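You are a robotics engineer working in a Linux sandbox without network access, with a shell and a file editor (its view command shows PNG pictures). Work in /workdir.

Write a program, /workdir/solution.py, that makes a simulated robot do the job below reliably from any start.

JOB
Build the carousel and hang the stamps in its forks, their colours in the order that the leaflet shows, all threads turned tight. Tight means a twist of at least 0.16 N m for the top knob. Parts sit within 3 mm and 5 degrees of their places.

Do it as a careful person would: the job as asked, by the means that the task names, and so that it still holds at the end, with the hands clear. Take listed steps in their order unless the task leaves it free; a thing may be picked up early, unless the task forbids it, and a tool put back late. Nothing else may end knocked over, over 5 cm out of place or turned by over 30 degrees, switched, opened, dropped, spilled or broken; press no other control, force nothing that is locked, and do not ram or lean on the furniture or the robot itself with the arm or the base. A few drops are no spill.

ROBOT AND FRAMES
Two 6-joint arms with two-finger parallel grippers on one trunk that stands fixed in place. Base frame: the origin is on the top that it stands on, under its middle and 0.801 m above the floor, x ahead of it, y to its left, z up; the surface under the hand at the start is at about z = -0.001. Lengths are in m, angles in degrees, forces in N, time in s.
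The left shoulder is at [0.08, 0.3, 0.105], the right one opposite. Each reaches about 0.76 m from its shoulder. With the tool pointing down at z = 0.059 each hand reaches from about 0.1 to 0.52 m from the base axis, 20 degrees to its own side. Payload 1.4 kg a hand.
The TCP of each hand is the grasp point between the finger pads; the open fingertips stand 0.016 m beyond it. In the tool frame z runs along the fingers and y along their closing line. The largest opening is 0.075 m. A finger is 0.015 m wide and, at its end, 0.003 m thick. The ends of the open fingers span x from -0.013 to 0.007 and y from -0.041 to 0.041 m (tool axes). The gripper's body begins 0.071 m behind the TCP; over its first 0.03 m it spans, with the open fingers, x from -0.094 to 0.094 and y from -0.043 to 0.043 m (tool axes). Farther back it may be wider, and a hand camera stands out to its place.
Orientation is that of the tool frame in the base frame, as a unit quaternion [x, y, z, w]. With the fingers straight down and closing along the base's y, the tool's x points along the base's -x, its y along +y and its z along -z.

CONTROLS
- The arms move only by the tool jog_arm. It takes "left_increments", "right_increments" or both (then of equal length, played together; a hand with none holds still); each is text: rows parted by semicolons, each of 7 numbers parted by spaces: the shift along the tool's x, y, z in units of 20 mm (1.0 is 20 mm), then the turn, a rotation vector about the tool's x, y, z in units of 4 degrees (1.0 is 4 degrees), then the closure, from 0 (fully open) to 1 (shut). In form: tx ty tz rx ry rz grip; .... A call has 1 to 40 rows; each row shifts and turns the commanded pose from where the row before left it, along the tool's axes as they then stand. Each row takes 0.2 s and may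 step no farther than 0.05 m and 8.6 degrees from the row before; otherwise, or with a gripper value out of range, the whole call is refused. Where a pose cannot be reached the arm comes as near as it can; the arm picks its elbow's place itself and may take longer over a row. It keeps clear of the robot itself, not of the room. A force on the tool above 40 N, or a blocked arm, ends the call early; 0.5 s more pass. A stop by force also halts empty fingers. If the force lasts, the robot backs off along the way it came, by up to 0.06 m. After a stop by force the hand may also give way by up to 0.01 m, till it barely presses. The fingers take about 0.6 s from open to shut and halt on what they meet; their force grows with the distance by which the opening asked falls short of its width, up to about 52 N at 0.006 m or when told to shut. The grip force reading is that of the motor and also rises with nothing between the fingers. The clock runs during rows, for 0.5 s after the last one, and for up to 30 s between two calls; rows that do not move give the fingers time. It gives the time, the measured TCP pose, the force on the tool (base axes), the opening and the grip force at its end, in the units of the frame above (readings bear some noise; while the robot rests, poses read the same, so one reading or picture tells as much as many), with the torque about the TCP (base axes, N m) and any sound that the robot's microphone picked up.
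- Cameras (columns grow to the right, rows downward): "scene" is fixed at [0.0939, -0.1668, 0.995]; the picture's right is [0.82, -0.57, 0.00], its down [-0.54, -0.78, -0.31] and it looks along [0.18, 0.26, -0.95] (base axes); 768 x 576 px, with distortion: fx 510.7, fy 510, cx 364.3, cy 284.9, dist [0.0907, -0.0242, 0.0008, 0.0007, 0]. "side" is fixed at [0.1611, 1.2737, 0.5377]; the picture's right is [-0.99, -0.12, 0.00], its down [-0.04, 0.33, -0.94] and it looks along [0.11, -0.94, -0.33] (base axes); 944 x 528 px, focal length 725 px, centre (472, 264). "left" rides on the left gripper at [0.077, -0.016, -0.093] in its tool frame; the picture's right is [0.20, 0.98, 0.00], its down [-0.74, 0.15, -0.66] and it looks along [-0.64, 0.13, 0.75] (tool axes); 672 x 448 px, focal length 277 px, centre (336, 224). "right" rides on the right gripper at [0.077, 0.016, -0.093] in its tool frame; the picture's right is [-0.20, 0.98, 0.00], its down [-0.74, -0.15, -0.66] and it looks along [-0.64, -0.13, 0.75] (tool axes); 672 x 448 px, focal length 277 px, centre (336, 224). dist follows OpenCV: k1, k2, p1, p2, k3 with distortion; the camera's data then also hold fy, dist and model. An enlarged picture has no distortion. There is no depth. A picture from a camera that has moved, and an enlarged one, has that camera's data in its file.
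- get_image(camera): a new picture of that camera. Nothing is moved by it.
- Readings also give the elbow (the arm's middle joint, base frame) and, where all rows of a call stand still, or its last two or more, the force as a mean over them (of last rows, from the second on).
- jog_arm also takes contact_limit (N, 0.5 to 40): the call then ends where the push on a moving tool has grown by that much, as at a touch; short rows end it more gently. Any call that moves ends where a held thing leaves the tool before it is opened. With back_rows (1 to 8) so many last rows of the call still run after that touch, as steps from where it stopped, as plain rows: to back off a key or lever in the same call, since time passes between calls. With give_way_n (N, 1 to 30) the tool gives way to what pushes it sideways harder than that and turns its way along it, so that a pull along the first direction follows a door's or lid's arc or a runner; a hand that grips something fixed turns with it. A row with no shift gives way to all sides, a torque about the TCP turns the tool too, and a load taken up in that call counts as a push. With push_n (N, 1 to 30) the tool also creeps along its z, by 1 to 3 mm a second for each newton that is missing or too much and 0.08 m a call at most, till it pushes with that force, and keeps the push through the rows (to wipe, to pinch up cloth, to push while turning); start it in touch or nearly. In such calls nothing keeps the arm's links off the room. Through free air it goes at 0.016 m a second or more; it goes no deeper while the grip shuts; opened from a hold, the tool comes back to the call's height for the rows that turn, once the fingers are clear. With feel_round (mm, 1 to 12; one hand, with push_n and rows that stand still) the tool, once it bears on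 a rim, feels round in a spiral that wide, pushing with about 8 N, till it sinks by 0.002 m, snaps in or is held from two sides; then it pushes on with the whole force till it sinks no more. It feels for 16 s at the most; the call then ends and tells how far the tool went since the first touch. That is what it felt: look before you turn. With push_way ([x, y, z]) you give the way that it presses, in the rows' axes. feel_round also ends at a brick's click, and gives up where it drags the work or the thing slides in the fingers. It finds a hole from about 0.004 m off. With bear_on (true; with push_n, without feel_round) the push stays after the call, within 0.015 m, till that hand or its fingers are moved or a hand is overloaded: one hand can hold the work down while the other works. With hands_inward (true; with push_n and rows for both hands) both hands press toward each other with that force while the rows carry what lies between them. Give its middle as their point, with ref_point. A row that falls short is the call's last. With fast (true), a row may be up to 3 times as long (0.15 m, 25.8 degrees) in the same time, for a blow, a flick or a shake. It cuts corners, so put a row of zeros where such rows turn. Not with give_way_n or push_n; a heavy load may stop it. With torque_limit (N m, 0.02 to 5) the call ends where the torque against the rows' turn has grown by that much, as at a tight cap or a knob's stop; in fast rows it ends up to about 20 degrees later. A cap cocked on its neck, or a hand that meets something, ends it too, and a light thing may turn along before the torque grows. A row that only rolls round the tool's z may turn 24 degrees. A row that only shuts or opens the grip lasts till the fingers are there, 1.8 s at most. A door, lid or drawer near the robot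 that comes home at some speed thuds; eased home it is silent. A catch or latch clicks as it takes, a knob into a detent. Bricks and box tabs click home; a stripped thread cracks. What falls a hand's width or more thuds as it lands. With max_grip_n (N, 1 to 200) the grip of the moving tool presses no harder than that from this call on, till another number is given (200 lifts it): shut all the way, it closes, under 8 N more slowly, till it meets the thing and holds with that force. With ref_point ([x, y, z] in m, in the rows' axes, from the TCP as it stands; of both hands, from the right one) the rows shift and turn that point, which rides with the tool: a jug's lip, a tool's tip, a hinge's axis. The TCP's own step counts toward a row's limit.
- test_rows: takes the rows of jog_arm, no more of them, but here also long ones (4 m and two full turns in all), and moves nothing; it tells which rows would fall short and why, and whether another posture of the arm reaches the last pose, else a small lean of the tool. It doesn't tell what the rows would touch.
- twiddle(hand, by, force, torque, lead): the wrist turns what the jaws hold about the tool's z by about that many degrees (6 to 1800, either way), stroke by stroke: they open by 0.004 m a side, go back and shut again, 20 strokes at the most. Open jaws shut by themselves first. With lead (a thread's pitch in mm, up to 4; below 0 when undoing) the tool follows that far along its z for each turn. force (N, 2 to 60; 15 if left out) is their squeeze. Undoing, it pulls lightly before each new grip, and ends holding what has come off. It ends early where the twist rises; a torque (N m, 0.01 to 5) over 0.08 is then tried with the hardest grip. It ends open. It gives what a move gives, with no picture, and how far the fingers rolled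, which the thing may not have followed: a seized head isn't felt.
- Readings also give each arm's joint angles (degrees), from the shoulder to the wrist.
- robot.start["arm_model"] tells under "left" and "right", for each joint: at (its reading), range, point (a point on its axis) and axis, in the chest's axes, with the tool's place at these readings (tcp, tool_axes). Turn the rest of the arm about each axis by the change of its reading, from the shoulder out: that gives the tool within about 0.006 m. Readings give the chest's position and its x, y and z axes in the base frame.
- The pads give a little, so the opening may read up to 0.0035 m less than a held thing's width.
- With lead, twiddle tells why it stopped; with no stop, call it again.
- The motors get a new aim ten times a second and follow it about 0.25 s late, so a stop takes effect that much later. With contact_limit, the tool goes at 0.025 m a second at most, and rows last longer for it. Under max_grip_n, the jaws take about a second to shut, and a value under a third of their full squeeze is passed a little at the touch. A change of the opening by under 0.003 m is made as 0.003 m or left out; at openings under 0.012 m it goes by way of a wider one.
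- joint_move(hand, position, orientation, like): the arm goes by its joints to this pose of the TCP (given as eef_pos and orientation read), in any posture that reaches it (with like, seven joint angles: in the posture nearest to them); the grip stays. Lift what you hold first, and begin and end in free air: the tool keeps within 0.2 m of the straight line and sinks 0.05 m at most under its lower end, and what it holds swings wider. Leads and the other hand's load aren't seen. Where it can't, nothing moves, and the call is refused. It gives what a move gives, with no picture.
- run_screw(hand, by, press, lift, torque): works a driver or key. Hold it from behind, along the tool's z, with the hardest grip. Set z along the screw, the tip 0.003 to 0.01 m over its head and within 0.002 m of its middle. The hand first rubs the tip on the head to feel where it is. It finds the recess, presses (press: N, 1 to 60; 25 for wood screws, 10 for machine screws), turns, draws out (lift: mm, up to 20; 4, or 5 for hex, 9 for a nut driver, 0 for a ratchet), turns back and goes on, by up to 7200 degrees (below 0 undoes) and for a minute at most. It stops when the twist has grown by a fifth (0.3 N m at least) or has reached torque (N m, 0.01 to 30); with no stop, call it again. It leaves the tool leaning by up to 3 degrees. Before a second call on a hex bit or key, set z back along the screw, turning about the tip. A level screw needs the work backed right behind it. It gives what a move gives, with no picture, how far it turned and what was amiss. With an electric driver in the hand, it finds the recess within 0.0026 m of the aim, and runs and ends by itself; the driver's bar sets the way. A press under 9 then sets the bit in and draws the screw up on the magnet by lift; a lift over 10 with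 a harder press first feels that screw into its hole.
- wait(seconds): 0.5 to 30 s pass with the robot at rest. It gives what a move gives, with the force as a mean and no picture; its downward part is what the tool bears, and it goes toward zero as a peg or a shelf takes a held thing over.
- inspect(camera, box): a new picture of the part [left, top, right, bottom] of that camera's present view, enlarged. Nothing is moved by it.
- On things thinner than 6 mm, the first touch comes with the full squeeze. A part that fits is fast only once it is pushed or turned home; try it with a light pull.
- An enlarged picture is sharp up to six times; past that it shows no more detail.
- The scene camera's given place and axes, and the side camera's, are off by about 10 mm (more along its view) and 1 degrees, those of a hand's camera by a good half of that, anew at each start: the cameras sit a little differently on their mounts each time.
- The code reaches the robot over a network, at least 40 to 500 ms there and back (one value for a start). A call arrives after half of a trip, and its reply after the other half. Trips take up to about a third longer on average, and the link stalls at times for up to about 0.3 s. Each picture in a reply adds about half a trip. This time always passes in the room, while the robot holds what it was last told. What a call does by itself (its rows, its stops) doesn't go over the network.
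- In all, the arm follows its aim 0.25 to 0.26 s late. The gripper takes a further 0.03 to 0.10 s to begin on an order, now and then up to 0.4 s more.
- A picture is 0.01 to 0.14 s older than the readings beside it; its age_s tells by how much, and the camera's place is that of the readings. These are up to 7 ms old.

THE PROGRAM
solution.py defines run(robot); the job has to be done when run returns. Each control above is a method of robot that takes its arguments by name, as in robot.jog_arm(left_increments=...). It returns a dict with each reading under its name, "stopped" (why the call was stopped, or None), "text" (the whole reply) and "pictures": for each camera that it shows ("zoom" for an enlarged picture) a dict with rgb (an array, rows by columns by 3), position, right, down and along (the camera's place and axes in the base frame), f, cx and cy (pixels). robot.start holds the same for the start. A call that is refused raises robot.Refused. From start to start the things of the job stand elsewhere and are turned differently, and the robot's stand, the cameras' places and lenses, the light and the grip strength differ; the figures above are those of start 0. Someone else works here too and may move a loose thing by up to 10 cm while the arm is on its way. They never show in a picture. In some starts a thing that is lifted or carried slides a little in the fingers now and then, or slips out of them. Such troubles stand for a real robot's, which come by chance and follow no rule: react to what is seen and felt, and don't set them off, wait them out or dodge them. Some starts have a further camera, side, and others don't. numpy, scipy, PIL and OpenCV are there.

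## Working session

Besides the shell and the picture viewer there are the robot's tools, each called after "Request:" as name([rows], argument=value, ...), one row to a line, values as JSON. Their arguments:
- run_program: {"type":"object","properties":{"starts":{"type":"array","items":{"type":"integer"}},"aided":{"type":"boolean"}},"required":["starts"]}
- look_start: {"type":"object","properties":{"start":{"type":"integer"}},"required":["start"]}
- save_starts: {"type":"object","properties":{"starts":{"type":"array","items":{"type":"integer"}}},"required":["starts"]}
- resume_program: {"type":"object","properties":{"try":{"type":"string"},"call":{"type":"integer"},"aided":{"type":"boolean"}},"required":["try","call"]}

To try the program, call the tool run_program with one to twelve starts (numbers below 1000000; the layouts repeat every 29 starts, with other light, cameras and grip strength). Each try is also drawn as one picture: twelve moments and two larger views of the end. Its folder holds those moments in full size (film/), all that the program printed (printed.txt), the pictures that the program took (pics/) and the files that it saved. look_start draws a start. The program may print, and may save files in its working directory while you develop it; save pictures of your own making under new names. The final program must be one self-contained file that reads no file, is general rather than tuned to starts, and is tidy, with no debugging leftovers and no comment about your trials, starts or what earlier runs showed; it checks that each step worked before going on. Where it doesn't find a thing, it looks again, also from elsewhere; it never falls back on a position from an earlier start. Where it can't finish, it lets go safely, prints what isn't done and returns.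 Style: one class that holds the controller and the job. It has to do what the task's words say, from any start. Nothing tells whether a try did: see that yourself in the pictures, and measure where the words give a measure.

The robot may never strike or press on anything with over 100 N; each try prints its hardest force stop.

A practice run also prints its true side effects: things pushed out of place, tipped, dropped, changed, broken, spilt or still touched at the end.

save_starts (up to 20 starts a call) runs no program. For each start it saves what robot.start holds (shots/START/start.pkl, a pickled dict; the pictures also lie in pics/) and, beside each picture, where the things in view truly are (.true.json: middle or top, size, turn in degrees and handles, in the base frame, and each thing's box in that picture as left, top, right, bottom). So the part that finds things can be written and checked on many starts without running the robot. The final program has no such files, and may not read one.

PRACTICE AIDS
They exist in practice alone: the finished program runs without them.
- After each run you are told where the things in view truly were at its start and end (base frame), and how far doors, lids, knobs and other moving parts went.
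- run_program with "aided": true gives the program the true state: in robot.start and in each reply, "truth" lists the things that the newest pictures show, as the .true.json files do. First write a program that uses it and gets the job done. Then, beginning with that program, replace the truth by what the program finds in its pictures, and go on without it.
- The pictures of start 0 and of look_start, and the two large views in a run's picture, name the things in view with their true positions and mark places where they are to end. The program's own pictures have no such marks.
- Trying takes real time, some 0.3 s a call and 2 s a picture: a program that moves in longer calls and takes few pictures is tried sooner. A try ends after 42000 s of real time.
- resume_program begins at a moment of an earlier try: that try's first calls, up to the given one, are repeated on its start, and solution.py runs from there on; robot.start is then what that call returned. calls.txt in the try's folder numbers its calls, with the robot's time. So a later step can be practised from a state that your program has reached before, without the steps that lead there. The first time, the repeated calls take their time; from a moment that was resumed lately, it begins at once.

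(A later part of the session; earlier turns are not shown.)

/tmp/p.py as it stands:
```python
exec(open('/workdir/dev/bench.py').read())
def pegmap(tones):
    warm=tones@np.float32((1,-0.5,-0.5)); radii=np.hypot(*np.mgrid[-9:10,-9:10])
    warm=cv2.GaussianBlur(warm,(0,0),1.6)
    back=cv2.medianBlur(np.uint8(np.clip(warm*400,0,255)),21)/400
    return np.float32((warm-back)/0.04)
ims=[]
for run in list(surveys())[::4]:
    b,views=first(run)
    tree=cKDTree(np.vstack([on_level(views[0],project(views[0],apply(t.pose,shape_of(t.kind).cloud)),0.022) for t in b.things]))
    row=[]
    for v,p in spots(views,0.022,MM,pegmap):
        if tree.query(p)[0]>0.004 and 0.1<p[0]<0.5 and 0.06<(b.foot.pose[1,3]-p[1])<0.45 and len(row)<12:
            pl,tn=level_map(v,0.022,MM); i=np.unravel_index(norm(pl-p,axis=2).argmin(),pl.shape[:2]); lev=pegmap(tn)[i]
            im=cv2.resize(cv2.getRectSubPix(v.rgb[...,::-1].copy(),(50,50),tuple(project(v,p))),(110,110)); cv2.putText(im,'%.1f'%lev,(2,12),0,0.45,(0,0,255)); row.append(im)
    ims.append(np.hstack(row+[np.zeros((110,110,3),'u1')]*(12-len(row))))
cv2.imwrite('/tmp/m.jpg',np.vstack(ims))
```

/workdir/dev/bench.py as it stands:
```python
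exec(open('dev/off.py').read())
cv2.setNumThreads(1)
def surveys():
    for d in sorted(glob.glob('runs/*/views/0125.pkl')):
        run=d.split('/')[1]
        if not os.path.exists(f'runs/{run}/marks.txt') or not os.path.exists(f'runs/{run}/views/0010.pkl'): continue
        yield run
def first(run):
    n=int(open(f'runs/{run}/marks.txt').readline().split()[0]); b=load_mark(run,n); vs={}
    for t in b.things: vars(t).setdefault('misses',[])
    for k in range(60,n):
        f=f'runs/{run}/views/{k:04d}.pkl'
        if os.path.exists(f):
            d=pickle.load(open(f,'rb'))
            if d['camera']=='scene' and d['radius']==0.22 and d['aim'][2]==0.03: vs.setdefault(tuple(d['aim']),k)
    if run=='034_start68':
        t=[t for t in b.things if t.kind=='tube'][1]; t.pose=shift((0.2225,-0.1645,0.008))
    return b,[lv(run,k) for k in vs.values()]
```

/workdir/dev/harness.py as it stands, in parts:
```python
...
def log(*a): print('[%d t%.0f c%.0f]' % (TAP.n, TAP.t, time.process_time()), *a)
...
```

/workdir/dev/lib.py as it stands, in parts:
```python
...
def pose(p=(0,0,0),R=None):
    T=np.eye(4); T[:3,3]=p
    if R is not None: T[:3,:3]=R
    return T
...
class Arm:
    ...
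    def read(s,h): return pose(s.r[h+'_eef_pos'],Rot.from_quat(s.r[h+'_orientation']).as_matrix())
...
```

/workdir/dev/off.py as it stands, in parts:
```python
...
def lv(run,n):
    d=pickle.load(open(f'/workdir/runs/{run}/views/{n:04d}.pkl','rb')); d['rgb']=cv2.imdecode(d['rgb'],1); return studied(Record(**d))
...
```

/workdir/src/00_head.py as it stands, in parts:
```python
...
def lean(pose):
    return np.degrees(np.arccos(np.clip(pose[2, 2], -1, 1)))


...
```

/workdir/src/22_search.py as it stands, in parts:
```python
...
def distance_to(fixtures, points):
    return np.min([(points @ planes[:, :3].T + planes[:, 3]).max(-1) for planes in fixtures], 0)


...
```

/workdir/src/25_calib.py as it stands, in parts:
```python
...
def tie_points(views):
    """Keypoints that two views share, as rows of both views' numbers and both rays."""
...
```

View /tmp/m.jpg

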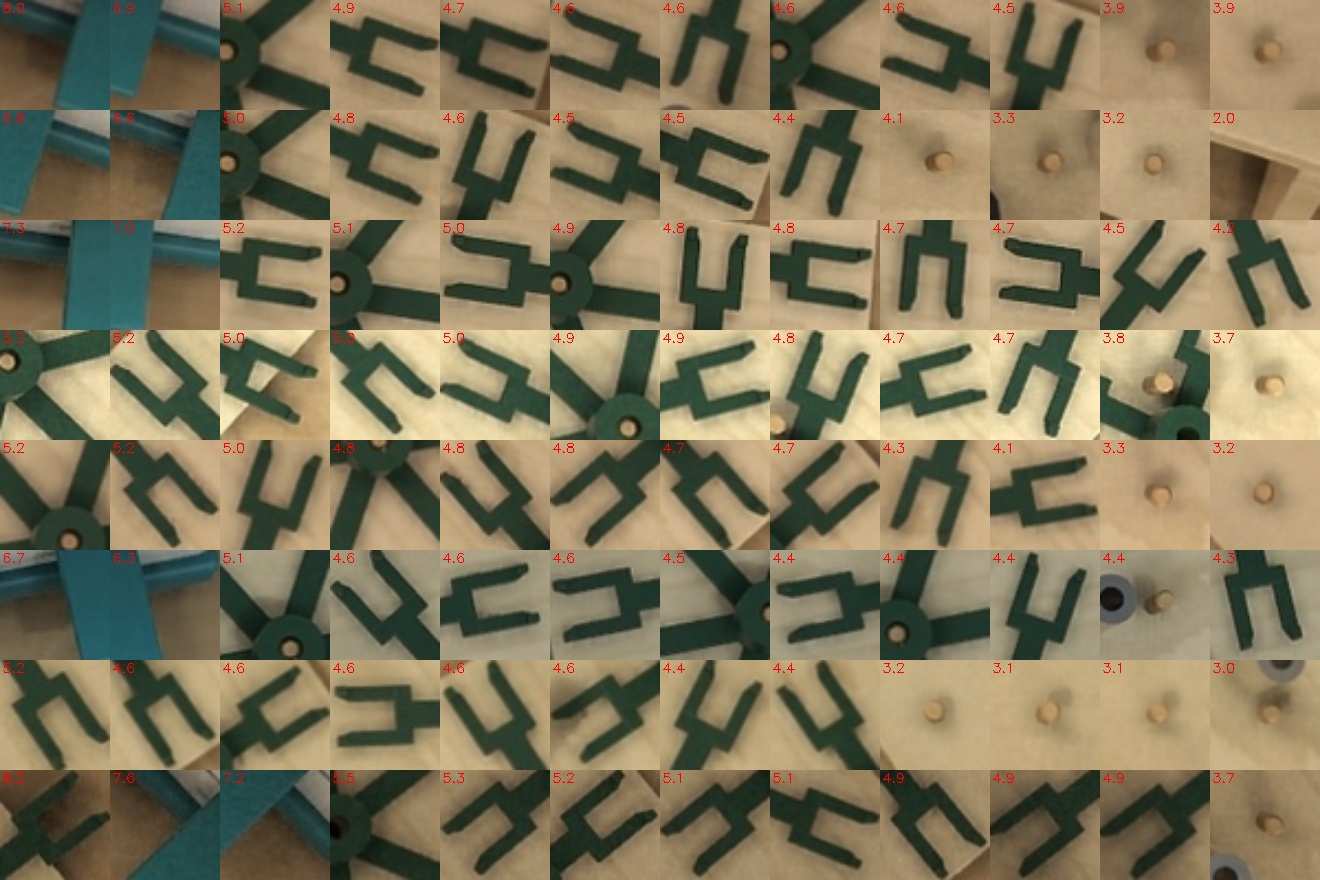

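```bash
cd /workdir && python3 - <<'E'
s=open('/tmp/p.py').read()
a=s.index('def pegmap'); b=s.index('ims=[]')
s=s[:a]+'''def pegmap(tones):
    warmth=cv2.GaussianBlur(tones@np.float32((1,-0.5,-0.5)),(0,0),1.6)
    ring=np.uint8(np.abs(np.hypot(*np.mgrid[-10:11,-10:11])-9.5)<0.6)
    return (warmth-cv2.dilate(warmth,ring))/0.02
'''+s[b:].replace('[::4]','[1::3]').replace('tree.query(p)[0]>0.004 and ','min(norm((p-t.pose[:3,3])[:2]) for t in b.things)>0.012 and distance_to(b.fixtures,p)>0 and ').replace('and 0.06<(b.foot.pose[1,3]-p[1])<0.45','and abs(p[1])<0.6 and all(norm(p-q)>0.01 for q in done)').replace('row=[]','row=[]; done=[]').replace('row.append(im)','row.append(im); done.append(p)').replace('110','84')
open('/tmp/p.py','w').write(s)
E
python3 /tmp/p.py; cat > /tmp/c.py <<'E'
exec(open('/workdir/dev/bench.py').read())
for run in list(surveys())[-14:]:
    b,_=first(run); vs=[]
    for k in range(1,125):
        if os.path.exists(f'runs/{run}/views/{k:04d}.pkl'):
            v=lv(run,k)
            if v.camera=='scene' and vs and vs[-1].camera!='scene': break
            if v.radius in (0.22,0.14,1): vs.append(v)
    t=tie_points(vs); c=Counter((vs[int(i)].camera[0]+vs[int(j)].camera[0]) for i,j in t[:,:2])
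    sees=[l for l in open(f'runs/{run}/log.txt')]
    z=[(l.split('PICK')[1].split(' cost')[0].split()[-1][0],float(re.findall(r'\[([^\[]*)\]',sees[i+1])[-1].split()[2])) for i,l in enumerate(sees) if 'PICK' in l and ' see ' in sees[i+1]]
    print(run,len(vs),dict(c),'tilt %.1f %.1f'%tuple(lean(a.stand) for a in b.arms.values()),'z',[round(x[1]) for x in z][:9])
E
python3 /tmp/c.py
```

```text
034_start58 40 {'sl': 1922, 'sr': 1920, 'll': 1930, 'lr': 1414, 'rr': 1634} tilt 1.0 0.6 z [0, 2, -4, 6, -4, 2, 1, 1, 1]
034_start59 40 {'sl': 1650, 'sr': 1761, 'll': 1370, 'lr': 1404, 'rr': 2136} tilt 1.1 0.6 z [-4, 1, 1, 3, 3, 4, 2, 3, -2]
034_start63 40 {'sl': 1986, 'sr': 1027, 'll': 2042, 'lr': 1472, 'rr': 1100} tilt 0.3 0.4 z [1, -3, 0, 0, -3, -3, 0, 4, -4]
034_start67 40 {'sl': 1988, 'sr': 1965, 'll': 2430, 'lr': 2727, 'rr': 2313} tilt 0.5 0.6 z [-3, 0, 4, 0, 3, 5, 1, 2, 4]
034_start68 40 {'sl': 1784, 'sr': 1975, 'll': 2363, 'lr': 2134, 'rr': 1618} tilt 0.2 0.5 z [0, 0, 6, 0, -2, 2, 4, 2, 4]
035_start64 40 {'sl': 2234, 'sr': 2102, 'll': 2357, 'lr': 2656, 'rr': 2213} tilt 1.0 1.2 z [-1, 4, 2, 0, 0, 2, 4, 2, 4]
035_start66 40 {'sl': 2406, 'sr': 2434, 'll': 3005, 'lr': 2029, 'rr': 1557} tilt 0.7 0.8 z [-3, -3, -4, -2, 1, 3, 2, 3, 3]
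035_start68 40 {'sl': 1761, 'sr': 1972, 'll': 2384, 'lr': 1990, 'rr': 1583} tilt 0.1 0.5 z [6, 6, 3, 3, 4, 3, 3, 2, 0]
035_start70 40 {'sl': 1799, 'sr': 2251, 'll': 1019, 'lr': 1183, 'rr': 1960} tilt 1.1 0.2 z [-2, 3, 7, 5, 4, 4, -1, 2, 0]
035_start92 39 {'sl': 2870, 'sr': 2078, 'll': 2706, 'lr': 3231, 'rr': 2700} tilt 0.5 0.6 z [0, 5, 2, 3, 4, 3, -1, -2, 3]
036_start100 40 {'sl': 2894, 'sr': 1418, 'll': 2862, 'lr': 2333, 'rr': 1844} tilt 0.8 1.4 z [12, 0, 0, 0, -8, 0, 4]
036_start88 40 {'sl': 1642, 'sr': 1578, 'll': 896, 'lr': 1267, 'rr': 1902} tilt 1.1 0.6 z [-2, 1, 2, 3, 3, 1, 4, 3, 1]
036_start90 40 {'sl': 1546, 'sr': 1786, 'll': 1045, 'lr': 1023, 'rr': 1530} tilt 1.0 1.1 z [-3, 0, 0, 4, 2, 0, 5, 4, -1]
036_start94 40 {'sr': 1506, 'sl': 1718, 'll': 2304, 'lr': 3139, 'rr': 1882} tilt 0.8 0.6 z [0, -1, -3, 2, 5, -2, 3, 1, 4]
```

View /tmp/m.jpg

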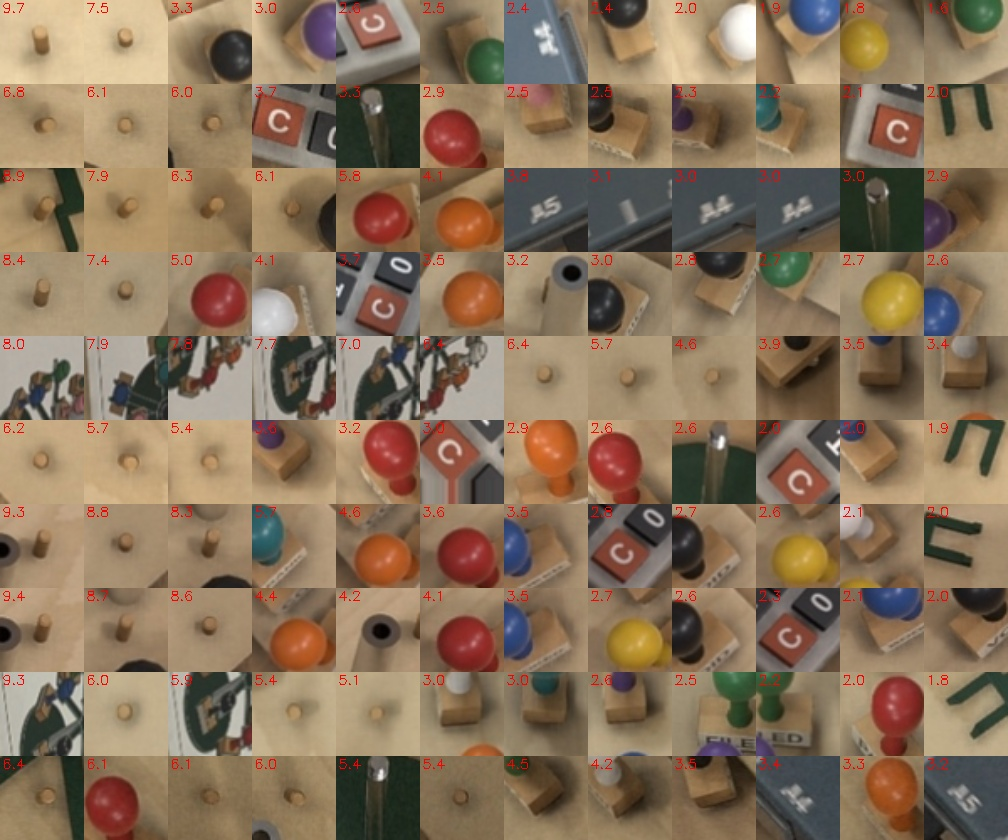

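```bash
cd /workdir && wc -l src/*.py && cat src/00_head.py src/10_shapes.py
```

```text
   299 src/00_head.py
   205 src/10_shapes.py
   197 src/20_vision.py
   353 src/22_search.py
   128 src/25_calib.py
   303 src/30_motion.py
   244 src/40_sense.py
   494 src/50_handle.py
   190 src/60_job.py
  2413 total
"""Build the stamp carousel and hang the stamps in the order that the leaflet shows.

The program calibrates its cameras and arms against each other, finds the parts
with the scene camera, reads the leaflet and then takes the leaflet's steps in
order. Every grasp and every fit is guided and checked by matching the parts'
outlines in the pictures of the two hand cameras.

Lengths are in metres and angles in degrees; the shapes are drawn in millimetres.
A pose is a 4 x 4 matrix in the base frame.
"""
import re
from collections import Counter
from contextlib import contextmanager, suppress
from functools import lru_cache, partial
from itertools import combinations, product
from types import SimpleNamespace as Record

import cv2
import numpy as np
from numpy.linalg import inv, norm
from scipy.optimize import linear_sum_assignment
from scipy.sparse.csgraph import dijkstra
from scipy.spatial import ConvexHull, cKDTree
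from scipy.spatial.distance import cdist
from scipy.spatial.transform import Rotation

MM = 0.001
X, Y, UP = np.eye(3)

# The robot.
SIDE = {"left": 1, "right": -1}
OTHER = {"left": "right", "right": "left"}
JOINT_RANGE = np.array([[-148, 148], [-88, 118], [28, 175], [-88, 88], [2, 178], [-118, 118]])
UPPER_ARM, FOREARM, FOREARM_BEND, WRIST = 0.264, 0.2523, 13.76, 0.0741
TOOL_SIDE, TOOL_LENGTH = 0.044, 0.1663
STIFFNESS = np.array([5, 5, 5, 0.24, 0.24, 0.24])  # N m for each degree
FULL_OPENING, IDLE_OPENING = 0.075, 0.046
SPREAD, NARROW, RELEASE = 0.016, 0.01, 0.009
FINGERTIPS = np.array([0.002, 0, 0.012])
SCENE_DOUBT = [0.012] * 3 + [1] * 3
HAND_DOUBT = [0.006] * 3 + [0.6] * 3 + [1, 1, 1, 3, 3, 3] + [0.004] * 3 + [0.3] * 3
SAG = [0, 1, 0, 0, 0, 0]
JOINT_PLAY = [0.07, 0.07, 0.07, 0.12, 0.12, 0.2]
VIEW_DOUBT = [0.0015] * 3 + [0.25] * 3
PARKING = ((132, 0.45, 0.22, 30), (80, 0.33, 0.22, 28))
CARRYING = (62, 0.33, 0.22, 28)
OUTLOOKS = ((0.2, 0.19, 14), (0.22, 0.28, 36))
MARGIN, FINGER_LEEWAY = 0.015, 0.004
BLOCKING_FORCE = 22  # N
WAYPOINTS = ((0.2, 0.2, 25), (0.24, 0.3, 48), (0.3, 0.34, 62))

# The kit.
BOARD, PEGS = 0.008, 0.026
BOSS, SHOULDER, ROD_TOP = 0.022, 0.194, 0.207
TUBE, HUB, PLATE = 0.068, 0.018, 0.0026
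UNDER_HEAD = 0.0484
ROCKING, RIGHTING = 2.2, 15
TIGHT = 0.16  # N m
PARTS = [("large wheel", "bottle green"), ("small wheel", "bottle green"), ("tube", "steel"),
         ("tube", "steel"), ("knob", "black")]
STACK = {"tube": TUBE, "large wheel": HUB, "small wheel": HUB, "knob": 0}
STEPS = (["tube", "large wheel"] + ["large stamp"] * 6 + ["tube", "small wheel", "knob"]
         + ["small stamp"] * 4)
FORKS = {"large wheel": 6, "small wheel": 4}
FORK_RADIUS = {"large wheel": 0.072, "small wheel": 0.041}
STAMP_PAINTS = {"red": (165, 56, 48), "orange": (205, 112, 48), "yellow": (208, 172, 56),
                "green": (70, 122, 72), "blue": (60, 90, 142), "black": (48, 45, 43),
                "white": (212, 204, 198), "purple": (100, 72, 124), "teal": (62, 130, 130),
                "pink": (210, 142, 152)}
PAINTS = {**STAMP_PAINTS, "bottle green": (45, 62, 48), "steel": (140, 138, 138)}
GREYS = ("black", "white", "steel")
WOOD, PAPER = (180, 150, 112), (215, 212, 196)

# For each kind of thing: the turn after which it looks the same, the height and radius of the
# spot by which it is first noticed, and the ways in which it lies when it has fallen over.
KINDS = {
    "foot": Record(period=0, spot=0.012, radius=0.05, sure=0.47, falls=[]),
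    "tube": Record(period=0, spot=0.065, radius=0.008, sure=0.5, falls=[(X, 90)]),
    "knob": Record(period=0, spot=0.022, radius=0.015, sure=0.62, falls=[(X, 71), (X, 90), (X, 180)]),
    "large wheel": Record(period=60, spot=0.009, radius=0.045, sure=0.55, falls=[(X, 180)]),
    "small wheel": Record(period=90, spot=0.009, radius=0.045, sure=0.55, falls=[(X, 180)]),
    "large stamp": Record(period=180, spot=0.057, radius=0.012, sure=0.5, falls=[(X, 88), (Y, 100)]),
    "small stamp": Record(period=180, spot=0.057, radius=0.012, sure=0.5, falls=[(X, 88), (Y, 92.5)]),
}

# How each kind is held: the height on it and its width there, the place of that point in the
# tool's frame, and the tool's tilts, the best first.
STEEP, SHALLOW = (14, 0, -14), (0, 0, 0.008)
GRIPS = {
    "tube": Record(height=0.057, width=0.018, point=(0, 0, 0.004), tilts=(57, 50, 42, 28)),
    "knob": Record(height=0.023, width=0.0296, point=(-0.001, 0, 0.004), tilts=(40, 30, 47)),
    "large wheel": Record(height=0.0145, width=0.024, point=(0.001, 0, 0.007), tilts=(42, 35, 28)),
    "small wheel": Record(height=0.0145, width=0.024, point=(0.001, 0, 0.007), tilts=(35, 42, 28)),
    "large stamp": Record(height=0.0595, width=0.024, point=SHALLOW, tilts=(28, 38, 48)),
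    "small stamp": Record(height=0.0595, width=0.024, point=SHALLOW, tilts=(38, 28, 48)),
}
OTHER_HEIGHTS = {"tube": [0.04], "large stamp": [0.056, 0.01], "small stamp": [0.056, 0.01]}
LYING_TILTS = (-27, 40, -23, 32, -14, 14, 0)
LYING_TURNS = (0, 12, -12, 24, -24, 36, -36, 48, -48)
WIGGLES = ((-0.5, 0), (-1.5, 0), (0.5, 0), (-0.7, 1), (-0.7, -1), (-2.5, 0), (-1.8, 1.2), (-1.8, -1.2),
           (0.6, 1.2), (0.6, -1.2), (1.5, 0))
RAISED, SEATED = 0.009, -0.001
PATIENCE = 16

# The pictures.
FAINT_EDGE, EDGE_DOUBT = 0.025, 0.00015
DIRECTIONS = 12
SEEN, CLEARLY_SEEN = 0.42, 0.62
DEPTHS = (0, -0.006, 0.006)
MATCH_DOUBT = [0.0001] * 3 + [0.1] * 3
PLAY_ON_ROD = [0.0002] * 3 + [1, 1, 100]
RESTING = [0.006] * 3 + [0.7, 0.7, 6]


# ---------------------------------------------------------------------- poses

def unit(v):
    v = np.asarray(v, float)
    return v / np.maximum(norm(v, axis=-1, keepdims=True), 1e-12)


def wrap(angle, period=360):
    return (angle + period / 2) % period - period / 2


def bearing(v):
    return np.degrees(np.arctan2(v[1], v[0]))


def heading(angle):
    return np.array([np.cos(np.radians(angle)), np.sin(np.radians(angle)), 0])


def shift(v):
    pose = np.eye(4)
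    pose[:3, 3] = v
    return pose


def turn(axis, angle, about=(0, 0, 0)):
    """A turn about an axis through a point."""
    pose = np.eye(4)
    pose[:3, :3] = cv2.Rodrigues(unit(axis) * np.radians(angle))[0]
    pose[:3, 3] = about - pose[:3, :3] @ about
    return pose


def apply(pose, points):
    return np.asarray(points) @ pose[:3, :3].T + pose[:3, 3]


def nudge(pose, step):
    """The pose shifted by step[:3] and turned on the spot by the rotation vector step[3:]."""
    return shift(step[:3]) @ turn(step[3:], norm(step[3:]), pose[:3, 3]) @ pose


def offset(pose, goal):
    """The step by which nudge takes the pose to the goal."""
    spin = Rotation.from_matrix(goal[:3, :3] @ pose[:3, :3].T).as_rotvec(degrees=True)
    return np.r_[goal[:3, 3] - pose[:3, 3], spin]


def leverage(arm):
    """The matrix that turns a small step of a body into that of a point so far from it."""
    matrix = np.eye(6)
    matrix[:3, 3:] = np.radians(np.cross(np.eye(3), arm)).T
    return matrix


def lean(pose):
    return np.degrees(np.arccos(np.clip(pose[2, 2], -1, 1)))


def is_lying(pose):
    return 40 < lean(pose) < 140


def is_aslant(pose):
    return 4 < lean(pose) < 176


def upright(pose):
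    """The pose turned by the shortest way till its z points up."""
    return turn(np.cross(pose[:3, 2], UP), lean(pose), pose[:3, 3]) @ pose


def tool_pose(point, facing, tilt, roll=0):
    """The tool at a point, facing a bearing, its fingers raised by tilt from straight down."""
    return shift(point) @ turn(UP, facing) @ turn(Y, 180 - tilt) @ turn(UP, roll)


def withdrawn(tool, back, up):
    """The tool, or each of an array of tools, moved level against the way it faces, and up."""
    moved = tool.copy()
    moved[..., :3, 3] += back * unit(np.cross(UP, tool[..., :3, 1])) + up * UP
    return moved


def obliqueness(tools, entries):
    """The cost of tools that do not face the way in from a level entry, and so see it badly."""
    ways = unit(entries * (1, 1, 0))
    aslant = norm(ways, axis=-1) - (unit(np.cross(UP, tools[..., :3, 1])) * ways).sum(-1)
    return np.where(aslant < 1.2, 4 * aslant + 10 * aslant ** 2, np.inf)


def table_goal(pose, cost, back=0.01):
    return Record(pose=pose, cost=cost, spin=0, entry=0.04 * UP, exit=(back, 0.04))


def picking_path(tool):
    """The tool's poses for a grasp: hovering over all that stands, before the thing and at it."""
    before = tool @ shift(-0.024 * UP)
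    return [shift(np.clip(0.14 - before[2, 3], 0.01, 0.06) * UP) @ before, before, tool]


# ----------------------------------------------------------------- kinematics

def arm_base(hand):
    return np.array([0.06, 0.3 * SIDE[hand], 0.105])


def arm_frames(hand, joints):
    """The frame at each joint, with the tool's pose last, and the joints' axes."""
    side, pose, frames, axes = SIDE[hand], shift(arm_base(hand)), [], []
    links = [(-side * UP, 0.02 * X), (Y, UPPER_ARM * UP),
             (Y, apply(turn(Y, -FOREARM_BEND), FOREARM * UP)), (Y, WRIST * UP),
             (-side * X, 0 * X), (-side * UP, TOOL_SIDE * X + TOOL_LENGTH * UP)]
    for (axis, link), angle in zip(links, joints - np.array([0, 0, 0, 0, 90, 0])):
        pose = pose @ turn(axis, angle)
        frames.append(pose)
        axes.append(pose[:3, :3] @ axis)
        pose = pose @ shift(link)
    return np.array(frames + [pose]), np.array(axes)


def arm_joints(hand, pose):
    """The six joint angles that bring the tool to a pose, or to each of an array of poses."""
    side = SIDE[hand]
    wrist = (shift(-arm_base(hand)) @ pose @ (-TOOL_SIDE, 0, -TOOL_LENGTH, 1)).T
    swing = np.arctan2(wrist[1], wrist[0])
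    x, y, up = np.swapaxes(pose.T[:3, :3], 0, 1)
    out, left = x * np.cos(swing) + y * np.sin(swing), y * np.cos(swing) - x * np.sin(swing)
    pitch, yaw = np.arctan2(out[2], -up[2]), np.arcsin(np.clip(left[2], -1, 1))
    reach = np.hypot(wrist[0], wrist[1]) - 0.02 - WRIST * np.sin(pitch)
    height = wrist[2] + WRIST * np.cos(pitch)
    fold = (reach ** 2 + height ** 2 - UPPER_ARM ** 2 - FOREARM ** 2) / (2 * UPPER_ARM * FOREARM)
    bend = np.arccos(np.clip(fold, -1, 1))
    shoulder = np.arctan2(reach, height) - np.arctan2(FOREARM * np.sin(bend),
                                                      UPPER_ARM + FOREARM * np.cos(bend))
    elbow = bend + np.radians(FOREARM_BEND)
    back = -out * np.cos(pitch) - up * np.sin(pitch)
    return wrap(np.degrees([-side * swing, shoulder, elbow, np.pi - pitch - shoulder - elbow,
                            np.pi / 2 + side * yaw, side * np.arctan2(back[1], back[0])])).T


def joint_margin(joints):
    return np.minimum(joints - JOINT_RANGE[:, 0], JOINT_RANGE[:, 1] - joints).min(-1)


def strain(joints, leeway=0):
    """How awkward a posture is; without bound where it is out of the joints' range."""
    margin = np.minimum(joint_margin(joints), (joints[..., 2] - JOINT_RANGE[2, 0]) / 2.5) + leeway
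    terms = [np.maximum(joints[..., 1] - 15, 0) / 25, (joints[..., 4] - 90) / 60, joints[..., 5] / 100,
             np.maximum(14 - margin, 0) / 6]
    return np.where(margin > 5, np.square(terms).sum(0), np.inf)


def posture(hand, outward, reach, height, tilt):
    """The joints with the arm swung outward by an angle and the tool so far out, up and tilted."""
    way = outward * SIDE[hand]
    place = arm_base(hand) * (1, 1, 0) + reach * heading(way) + height * UP
    return arm_joints(hand, tool_pose(place, way, tilt))


def parked(hand):
    return posture(hand, *PARKING[0])


def pressing(hand, joints, force):
    """The aim at which the soft joints stay in a posture and press straight down with a force."""
    frames, axes = arm_frames(hand, joints)
    return joints - force * np.cross(axes, frames[-1, :3, 3] - frames[:6, :3, 3])[:, 2] / STIFFNESS


def travel(start, end):
    """About how far the hand moves from one posture to another."""
    return norm(np.radians(end - start) * (0.35, 0.4, 0.35, 0.25, 0.17, 0.12), axis=-1)


def steps_through(hand, postures):
    """The tool's steps, each in its own axes, from posture to posture."""
    poses = [arm_frames(hand, joints)[0][-1] for joints in postures]
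    return np.array([offset(np.eye(4), inv(a) @ b) for a, b in zip(poses, poses[1:])])


def increments(hand, steps, opening):
    """The steps as the argument that jog_arm and test_rows take."""
    rows = [(*step[:3] / 0.02, *step[3:] / 4, 1 - opening / FULL_OPENING) for step in steps]
    return {hand + "_increments": "; ".join(" ".join(f"{value:.5f}" for value in row) for row in rows)}


# --------------------------------------------------------------------- shapes

def lathe(*profile, sides=32):
    """The corners of a round solid, from pairs of radius and height."""
    ring = np.array([heading(angle) for angle in np.arange(sides) * 360 / sides])
    return np.vstack([radius * ring + height * UP for radius, height in profile])


def prism(corners, low, high):
    return np.array([(x, y, z) for x, y in corners for z in (low, high)], float)


def block(xs, ys, zs):
    return np.array(list(product(xs, ys, zs)), float)


def wheel_solids(name):
    yield lathe((12, 0), (12, 18)), True
    yield lathe((4.3, 17), (4.3, 18.15)), False
    r = FORK_RADIUS[name] / MM
    fork = [block((9, r - 11), (-5, 5), (0.3, 2.6)), block((r - 12, r - 5.7), (-11, 11), (0.3, 2.6))]
    tine = prism([(r - 7, 5.5), (r + 12, 5.5), (r + 16, 9.5), (r + 16, 11), (r - 7, 11)], 0.3, 2.6)
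    lip = block((r + 12, r + 16), (8, 11), (2, 4.6))
    fork += [part * (1, side, 1) for part in (tine, lip) for side in (1, -1)]
    for index, corners in product(range(FORKS[name]), fork):
        yield apply(turn(UP, index * 360 / FORKS[name]), corners), True


def solids_of(kind):
    """The convex solids of a kind of body, and whether each has its colour.

    The kinds 1 and -1 are the two fingers. The sheen is a tube that lies on the work top, which
    its flanks mirror. The column is the foot with both tubes on it, and the sweep is
    the room that the finished carousel takes.
    """
    if kind in FORKS:
        return list(wheel_solids(kind))
    if kind == "foot":
        return [(lathe((60, 0), (60, 6), (20, 15), sides=64), True),
                (lathe((20, 14.5), (12, 22)), True),
                (lathe((4, 20), (4, 194.3)), False),
                (lathe((3.75, 194), (3.75, 205.6), (2.5, 207)), False)]
    if kind == "column":
        return solids_of("foot") + [(lathe((9, 22), (9, 176)), False)]
    if kind == "sweep":
        return [(lathe((90, 40), (90, 112), (55, 200), (15, 228)), False)]
    if kind in ("tube", "sheen"):
        return [(lathe((9, 0), (9, 68), sides=32 if kind == "tube" else 72), True),
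                (lathe((4.3, -0.15), (4.3, 68.15)), False)]
    if kind == "knob":
        return [(lathe((9, 0), (9, 15)), True),
                (lathe((9.3, 14.3), (14.8, 17), (14.8, 28), (9, 33)), True)]
    if kind in (1, -1):
        return finger_solids(kind, 0)
    if kind == "open jaws":
        return finger_solids(1, 37.5) + finger_solids(-1, 37.5)
    if kind == "palm":
        return [(block((-92, 5), (-43, 43), (-92, -61)), False),
                (lathe((29, -200), (29, -90), sides=12) - 44 * X, False)]
    half = {"large stamp": 19.9, "small stamp": 13.9}[kind]
    return [(block((1 - half, half - 1), (-9, 9), (0, 4)), False),
            (block((-half, half), (-9.9, 9.9), (3, 17)), False),
            (lathe((6.5, 17.15), (4.5, 21.7), sides=20), True),
            (lathe((4.5, 20), (4.5, 49), sides=20), True),
            (lathe((11.2, 48.4), (11.9, 52.7), (11.9, 62), (8.5, 66.8), (4.5, 68), sides=24), True)]


def finger_solids(side, gap):
    """One finger in the tool's frame, its pad so far from the middle."""
    tip = [(-4, 0, 13.7), (6.9, 0, 13.7), (-4, 2.2, 13.7), (6.9, 2.2, 13.7)]
    knuckle = [(-32.6, 0.7, -14.3), (6.7, 0.7, -14.3), (-32.6, 7, -14.3), (6.7, 7.5, -14.3)]
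    middle = [(-46, 1, -26), (6.6, 1, -26), (-46, 11, -26), (6.6, 12, -26)]
    root = [(-93, 1.5, -42), (-93, 12, -42), (-93, 1.5, -62), (-93, 24, -62),
            (6.4, 1.8, -62), (6.4, 24, -54), (6.4, 24, -62)]
    return [((corners + gap * Y) * (1, side, 1), False)
            for corners in (tip + knuckle, knuckle + middle, middle + root)]


def hull_edges(hull):
    """Short pieces of a solid's edges: middle, run and the normals of the two faces."""
    pieces = []
    for face, corner in product(range(len(hull.simplices)), range(3)):
        other = hull.neighbors[face, corner]
        normals = hull.equations[[face, other], :3]
        if other > face and normals[0] @ normals[1] < 0.99999:
            start, end = hull.points[np.delete(hull.simplices[face], corner)]
            count = int(np.ceil(norm(end - start) / (1.5 * MM)))
            run = (end - start) / count
            pieces += [(start + run * (k + 0.5), run, *normals) for k in range(count)]
    return np.array(pieces)


def hull_skin(hull):
    """Points spread over a solid's faces, with their normals."""
    faces = hull.points[hull.simplices]
    areas = norm(np.cross(faces[:, 1] - faces[:, 0], faces[:, 2] - faces[:, 0]), axis=1) / 2
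    chosen = spread_over(areas, int(areas.sum() / (2 * MM) ** 2) + 1)
    mix = np.random.default_rng(0).dirichlet((1, 1, 1), len(chosen))
    return np.stack([(faces[chosen] * mix[:, :, None]).sum(1), hull.equations[chosen, :3]], 1)


def spread_over(weights, count):
    """So many indices, each as often as its weight asks."""
    total = np.cumsum(weights)
    return np.searchsorted(total, (np.arange(count) + 0.5) * total[-1] / count)


def thinned(points, spacing):
    return points[np.unique(np.round(points / spacing), axis=0, return_index=True)[1]]


@lru_cache(maxsize=None)
def shape_of(kind):
    """The solids, edges, painted skin and point cloud of a kind of body."""
    drawn = solids_of(kind)
    hulls = [ConvexHull(corners * MM) for corners, _ in drawn]
    solids = [Record(planes=np.unique(hull.equations.round(6), axis=0), middle=hull.points.mean(0),
                     size=norm(hull.points - hull.points.mean(0), axis=1).max()) for hull in hulls]

    def exposed(samples, own):
        for solid in solids:
            if solid is not own:
                depth = (samples[:, 0] @ solid.planes[:, :3].T + solid.planes[:, 3]).max(1)
                samples = samples[depth > 0.1 * MM]
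        return samples

    edges = np.vstack([exposed(hull_edges(hull), own) for hull, own in zip(hulls, solids)])
    skins = [exposed(hull_skin(hull), own) for hull, own in zip(hulls, solids)]
    skin = np.vstack(skins)
    painted = np.repeat([coloured for _, coloured in drawn], [len(part) for part in skins])
    cloud = thinned(np.vstack([edges[:, 0], skin[:, 0]]), 3 * MM)
    middle = (cloud.min(0) + cloud.max(0)) / 2
    return Record(solids=solids, edges=edges, skin=skin[painted], cloud=cloud, middle=middle,
                  size=norm(cloud - middle, axis=1).max(),
                  sharp=(edges[:, 2] * edges[:, 3]).sum(1) < 0.5)


def guise(kind, pose):
    """The kind of body as which a loose thing shows."""
    return "sheen" if kind == "tube" and is_lying(pose) else kind


def span(kind, grasp):
    """How far apart the fingers have to be to pass a thing that lies so in the tool's frame."""
    x, y, z = apply(grasp, shape_of(kind).cloud).T
    return 2 * np.abs(y[(z < 0.014) & (x < 0.009) & (x > z - 0.02)]).max()


def grips_for(kind, pose):
    """The grips for a thing that stands or lies so: the usual one, then those for cramped places."""
    usual = GRIPS[kind]
    if not is_lying(pose):
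        return [Record(height=usual.height, width=usual.width, point=point, tilts=tilts, spread=spread)
                for point, tilts, spread in ((usual.point, (*usual.tilts, *STEEP), SPREAD),
                                             (0.0095 * UP, (*usual.tilts, 21, 56, *STEEP), NARROW))]
    cloud, across = shape_of(kind).cloud, unit(np.cross(pose[:3, 2], UP)) @ pose[:3, :3]
    return [Record(height=height, width=np.ptp(cloud[np.abs(cloud[:, 2] - height) < 0.003] @ across),
                   point=SHALLOW, tilts=LYING_TILTS, spread=spread)
            for height in [usual.height] + OTHER_HEIGHTS.get(kind, []) for spread in (SPREAD, NARROW)]


def grasps_for(kind, pose, grip):
    """The ways to take a grip: cost, opening, the tool's pose and the thing's pose in the tool."""
    poses, ways = [pose] + [pose @ turn(X, 180, TUBE / 2 * UP)] * (kind == "tube"), []
    for pose in poses if is_lying(pose) else [min(poses, key=lean)]:
        facings, slant = [(0, facing) for facing in range(0, 360, 10)], np.eye(4)
        if is_lying(pose):
            facings = [(abs(angle) / 5, bearing(pose[:3, 2]) + end + angle)
                       for end in (0, 180) for angle in LYING_TURNS]
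        elif kind in FORKS:
            spoke, period = bearing(-pose[:3, 0]), KINDS[kind].period
            facings = [(max(24 - abs(wrap(facing - spoke, period)), 0) / 5, facing)
                       for _, facing in facings]
            slant = turn(np.cross(UP, pose[:3, 2]), wrap(lean(pose), 180))
        handle = shift(apply(pose, grip.height * UP)) @ slant
        for (cost, facing), (rank, tilt) in product(facings, enumerate(grip.tilts)):
            tool = handle @ tool_pose(0, facing, tilt) @ inv(shift(grip.point))
            excess = max(span(kind, inv(tool) @ pose) - grip.width, 0) * is_lying(pose)
            opening = grip.width + grip.spread + 0.8 * excess
            if excess < 1.5 * grip.spread and opening < FULL_OPENING:
                ways.append((cost + 0.7 * rank + excess / 0.003, opening, tool, inv(tool) @ pose))
    return ways


def gripper_bodies(tool, opening):
    """The palm and the fingers, as pairs of kind and pose."""
    return [("palm", tool)] + [(side, tool @ shift(side * opening / 2 * Y)) for side in (1, -1)]


def hidden(points, eye, kind, pose, margin):
    """Which of the points a body, grown by the margin, hides from the eye."""
    points, eye = apply(inv(pose), points), apply(inv(pose), eye)
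    rays, covered = unit(points - eye), np.zeros(len(points), bool)
    for solid in shape_of(kind).solids:
        way = solid.middle - eye
        near = ~covered & (way @ way - (rays @ way) ** 2 < (solid.size + abs(margin)) ** 2)
        if near.any():
            here = points[near] @ solid.planes[:, :3].T + solid.planes[:, 3] - margin
            there = solid.planes[:, :3] @ eye + solid.planes[:, 3] - margin
            crossing = here / (here - there + 1e-15)
            covered[near] = (np.where(here > there, crossing, 0).max(1)
                             < np.where(here < there, crossing, 1).min(1))
    return covered
```

```bash
cd /workdir && cat src/60_job.py; cat /tmp/p.py
```

```text
    # --------------------------------------------------------------------- the job

    def prepare(self):
        """Calibrate, read the leaflet and find the kit."""
        points = self.calibrate()
        self.machines = machines_in(self.look("scene", 0.4 * X, 0.7))
        self.order = self.read_leaflet(points)
        for wheel, colours in self.order.items():
            for colour in colours:
                self.new_thing(wheel.replace("wheel", "stamp"), colour)
        for kind, paint in PARTS:
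            self.new_thing(kind, paint)
        self.take_stock()

    def shows(self, view, thing):
        """Whether a view shows a thing where it is believed to be; None if that place is hidden."""
        match = self.match(view, thing)
        painted = has_its_paint(view, thing, match.pose, self.screens(view, thing))
        return painted and bool(match.score > SEEN)

    def find_turn(self, view, wheel):
        """Turn the belief about a wheel till it, with its stamps, agrees best with a view."""
        def merit(angle):
            with self.supposing(wheel, self.foot, self.pose_of(wheel) @ turn(UP, angle)):
                guesses = [(thing, *rough_match(view, thing.kind, self.pose_of(thing), (), 0.004))
                           for thing in [wheel] + self.held_by(wheel)]
            return 0.1 * (abs(angle) < 20) + sum(score * (1 + bool(has_its_paint(view, thing, pose)))
                                                 for thing, score, pose in guesses)

        wheel.pose = upright(wheel.pose) @ turn(UP, max(range(-180, 180, 3), key=merit))

    def review_carousel(self):
        """Find the carousel and the turn of its wheels anew. Return what seems gone from it."""
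        wheels = [thing for thing in self.fitted() if thing.kind in FORKS]
        for _ in range(2):
            middle = apply(self.foot.pose, 0.1 * UP)
            view = self.look("scene", middle, 0.125)
            for wheel in wheels:
                self.find_turn(view, wheel)
            seen = self.measure(["scene"], None, [self.foot] + wheels, middle, 0.125)
            if seen or not self.find(self.foot, self.tiles()):
                break
            self.foot.pose = shift(self.foot.pose[:3, 3] * (1, 1, 0))
        return [thing for thing in self.fitted() if (thing.doubtful and not self.shows(view, thing))
                or ("stamp" in thing.kind and self.shows(view, thing) is False)]

    def outlooks(self):
        """Sets of views of the work top: the scene camera's, then those of the hands' cameras."""
        for berth in PARKING:
            self.park(berth)
            yield self.tiles()
        for hand, outward in product(SIDE, (55, 20, -15, -50)):
            self.rest(OTHER[hand])
            postures = [posture(hand, outward, *shape) for shape in OUTLOOKS]
            joints = next((joints for joints in postures if self.route(hand, joints)
                           and self.clearance(hand, joints, self.obstacles(hand)) > 0.03), None)
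            if joints is not None and not self.load(hand):
                self.go(hand, joints, FULL_OPENING)
                base, way = arm_base(hand) * (1, 1, 0), heading(outward * SIDE[hand])
                yield [self.look(hand, base + reach * way, 0.15) for reach in (0.2, 0.33, 0.48)]

    def take_stock(self):
        """Find the carousel and all loose things anew.

        A thing that is hidden counts as being where it was last seen, unless it was missed there.
        """
        self.park()
        before = {thing.number: thing.pose for thing in self.known()
                  if not (thing.holder or thing.misses) and thing.pose[2, 3] < BOARD + PEGS}
        sought = self.loose() + self.review_carousel()
        for thing in self.loose():
            thing.pose = None
        for views in self.outlooks():
            sought = [thing for thing in sought if not self.find(thing, views)]
            for thing in list(sought):
                pose = before.get(thing.number)
                if pose is not None and self.allows(thing, apply(pose, KINDS[thing.kind].spot * UP)):
                    thing.pose = pose
                    sought.remove(thing)
            if all(thing.holder and not thing.doubtful for thing in sought):
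                break
        for thing in sought:
            thing.misses = thing.misses[-1:]
        self.unseen, self.floor, self.caution = sought, PEGS, 0
        self.unchecked = sorted(self.known(), key=lambda thing: not is_lying(thing.pose))

    def steps_left(self):
        steps = list(STEPS)
        for thing in self.fitted():
            steps.remove(thing.kind)
        return steps

    def fit_one(self, kind):
        """Take the next action that brings a thing of a kind nearer to its place."""
        things = [thing for thing in self.known() if thing.kind == kind and thing not in self.fitted()]
        loads = list(filter(None, map(self.load, SIDE)))
        if not things:
            raise RuntimeError(f"a {kind} is nowhere to be seen")
        plans = [self.plan(thing, self.goals(thing)) for thing in loads or things if thing in things]
        plan = min(filter(None, plans), key=lambda plan: plan.cost, default=None)
        if plan is None:
            moved = any(self.set_aside(thing, thing in things) for thing in loads or things)
            if not (moved or any(map(self.make_room, loads or things))):
                raise RuntimeError(f"the {things[0].name} cannot be brought to its place")
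        elif plan.goal.spin:
            spins = [int(np.clip(plan.goal.spin, -most, most)) for most in (90, 60, 30)]
            if not any(self.lead_round(self.held_by(plan.goal.wheel), spin) for spin in spins):
                raise RuntimeError(f"the {plan.goal.wheel.name} cannot be turned")
        elif not loads:
            self.pick(plan)
        elif kind in STACK:
            self.slide_on(plan.thing, plan.goal)
        else:
            self.hang(plan.thing, plan.goal)

    def settle_doubt(self, thing):
        """Look again at a part on the rod, or set a hanging stamp straight."""
        if thing.kind in STACK:
            for hand in SIDE:
                self.watch(hand, self.rod_top())
            self.confirm_on_rod(list(SIDE), thing)
        elif not self.lead_round([thing], 0):
            thing.doubtful = False

    def tidy_up(self):
        """Set aside a thing that lies or would get out of reach. Tell whether there was one."""
        while self.unchecked and not any(map(self.load, SIDE)):
            thing = self.unchecked.pop(0)
            if thing not in self.loose() or thing.kind in FORKS or thing.moves > 3:
                continue
            if is_lying(thing.pose) or not self.stays_in_reach(thing):
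                thing.moves += 1
                if self.set_aside(thing):
                    self.unchecked.insert(0, thing)
                    return True
        return False

    def act(self):
        """Take the next action. Tell whether there was anything left to do."""
        doubtful = [thing for thing in self.fitted() if thing.doubtful]
        if not self.order:
            self.prepare()
        elif doubtful:
            self.settle_doubt(doubtful[0])
        elif self.part("knob") in self.fitted() and not self.tight:
            self.screw_down()
        elif not self.steps_left():
            return False
        elif not self.tidy_up():
            self.fit_one(self.steps_left()[0])
        return True

    def build(self):
        """Work through the leaflet's steps. Take stock after any trouble, and at the end."""
        actions, unsure = Counter(), False
        while max(actions.values(), default=0) < PATIENCE:
            actions[len(self.steps_left())] += 1
            try:
                if unsure and self.order:
                    self.take_stock()
                busy = self.act()
                if unsure and not busy:
                    return
                unsure = not busy
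            except self.troubles as trouble:
                print(f"Looking again: {trouble}.")
                unsure = True
                for arm in self.arms.values():
                    arm.setbacks.append(arm.errand)

    def finish(self):
        """Put down what is still held, move the hands clear and tell what is not done."""
        for hand in SIDE:
            with suppress(*self.troubles):
                if self.load(hand):
                    self.set_aside(self.load(hand))
            with suppress(*self.troubles):
                self.rest(hand)
        undone = [f"{count} x {kind} not fitted" for kind, count in Counter(self.steps_left()).items()]
        undone += [f"the {thing.name} is not surely in its place" for thing in self.fitted()
                   if thing.doubtful or thing in self.unseen]
        undone += ["the knob is not tight"] * (not self.tight)
        print("Not done: " + "; ".join(undone) + "." if undone else "The carousel is built and filled.")


def run(robot):
    builder = CarouselBuilder(robot)
    builder.build()
    builder.finish()
exec(open('/workdir/dev/bench.py').read())
def pegmap(tones):
    warmth=cv2.GaussianBlur(tones@np.float32((1,-0.5,-0.5)),(0,0),1.6)
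    ring=np.uint8(np.abs(np.hypot(*np.mgrid[-10:11,-10:11])-9.5)<0.6)
    return (warmth-cv2.dilate(warmth,ring))/0.02
ims=[]
for run in list(surveys())[1::3]:
    b,views=first(run)
    tree=cKDTree(np.vstack([on_level(views[0],project(views[0],apply(t.pose,shape_of(t.kind).cloud)),0.022) for t in b.things]))
    row=[]; done=[]
    for v,p in spots(views,0.022,MM,pegmap):
        if min(norm((p-t.pose[:3,3])[:2]) for t in b.things)>0.012 and distance_to(b.fixtures,p)>0 and 0.1<p[0]<0.5 and abs(p[1])<0.6 and all(norm(p-q)>0.01 for q in done) and len(row)<12:
            pl,tn=level_map(v,0.022,MM); i=np.unravel_index(norm(pl-p,axis=2).argmin(),pl.shape[:2]); lev=pegmap(tn)[i]
            im=cv2.resize(cv2.getRectSubPix(v.rgb[...,::-1].copy(),(50,50),tuple(project(v,p))),(84,84)); cv2.putText(im,'%.1f'%lev,(2,12),0,0.45,(0,0,255)); row.append(im); done.append(p)
    ims.append(np.hstack(row+[np.zeros((84,84,3),'u1')]*(12-len(row))))
cv2.imwrite('/tmp/m.jpg',np.vstack(ims))
```

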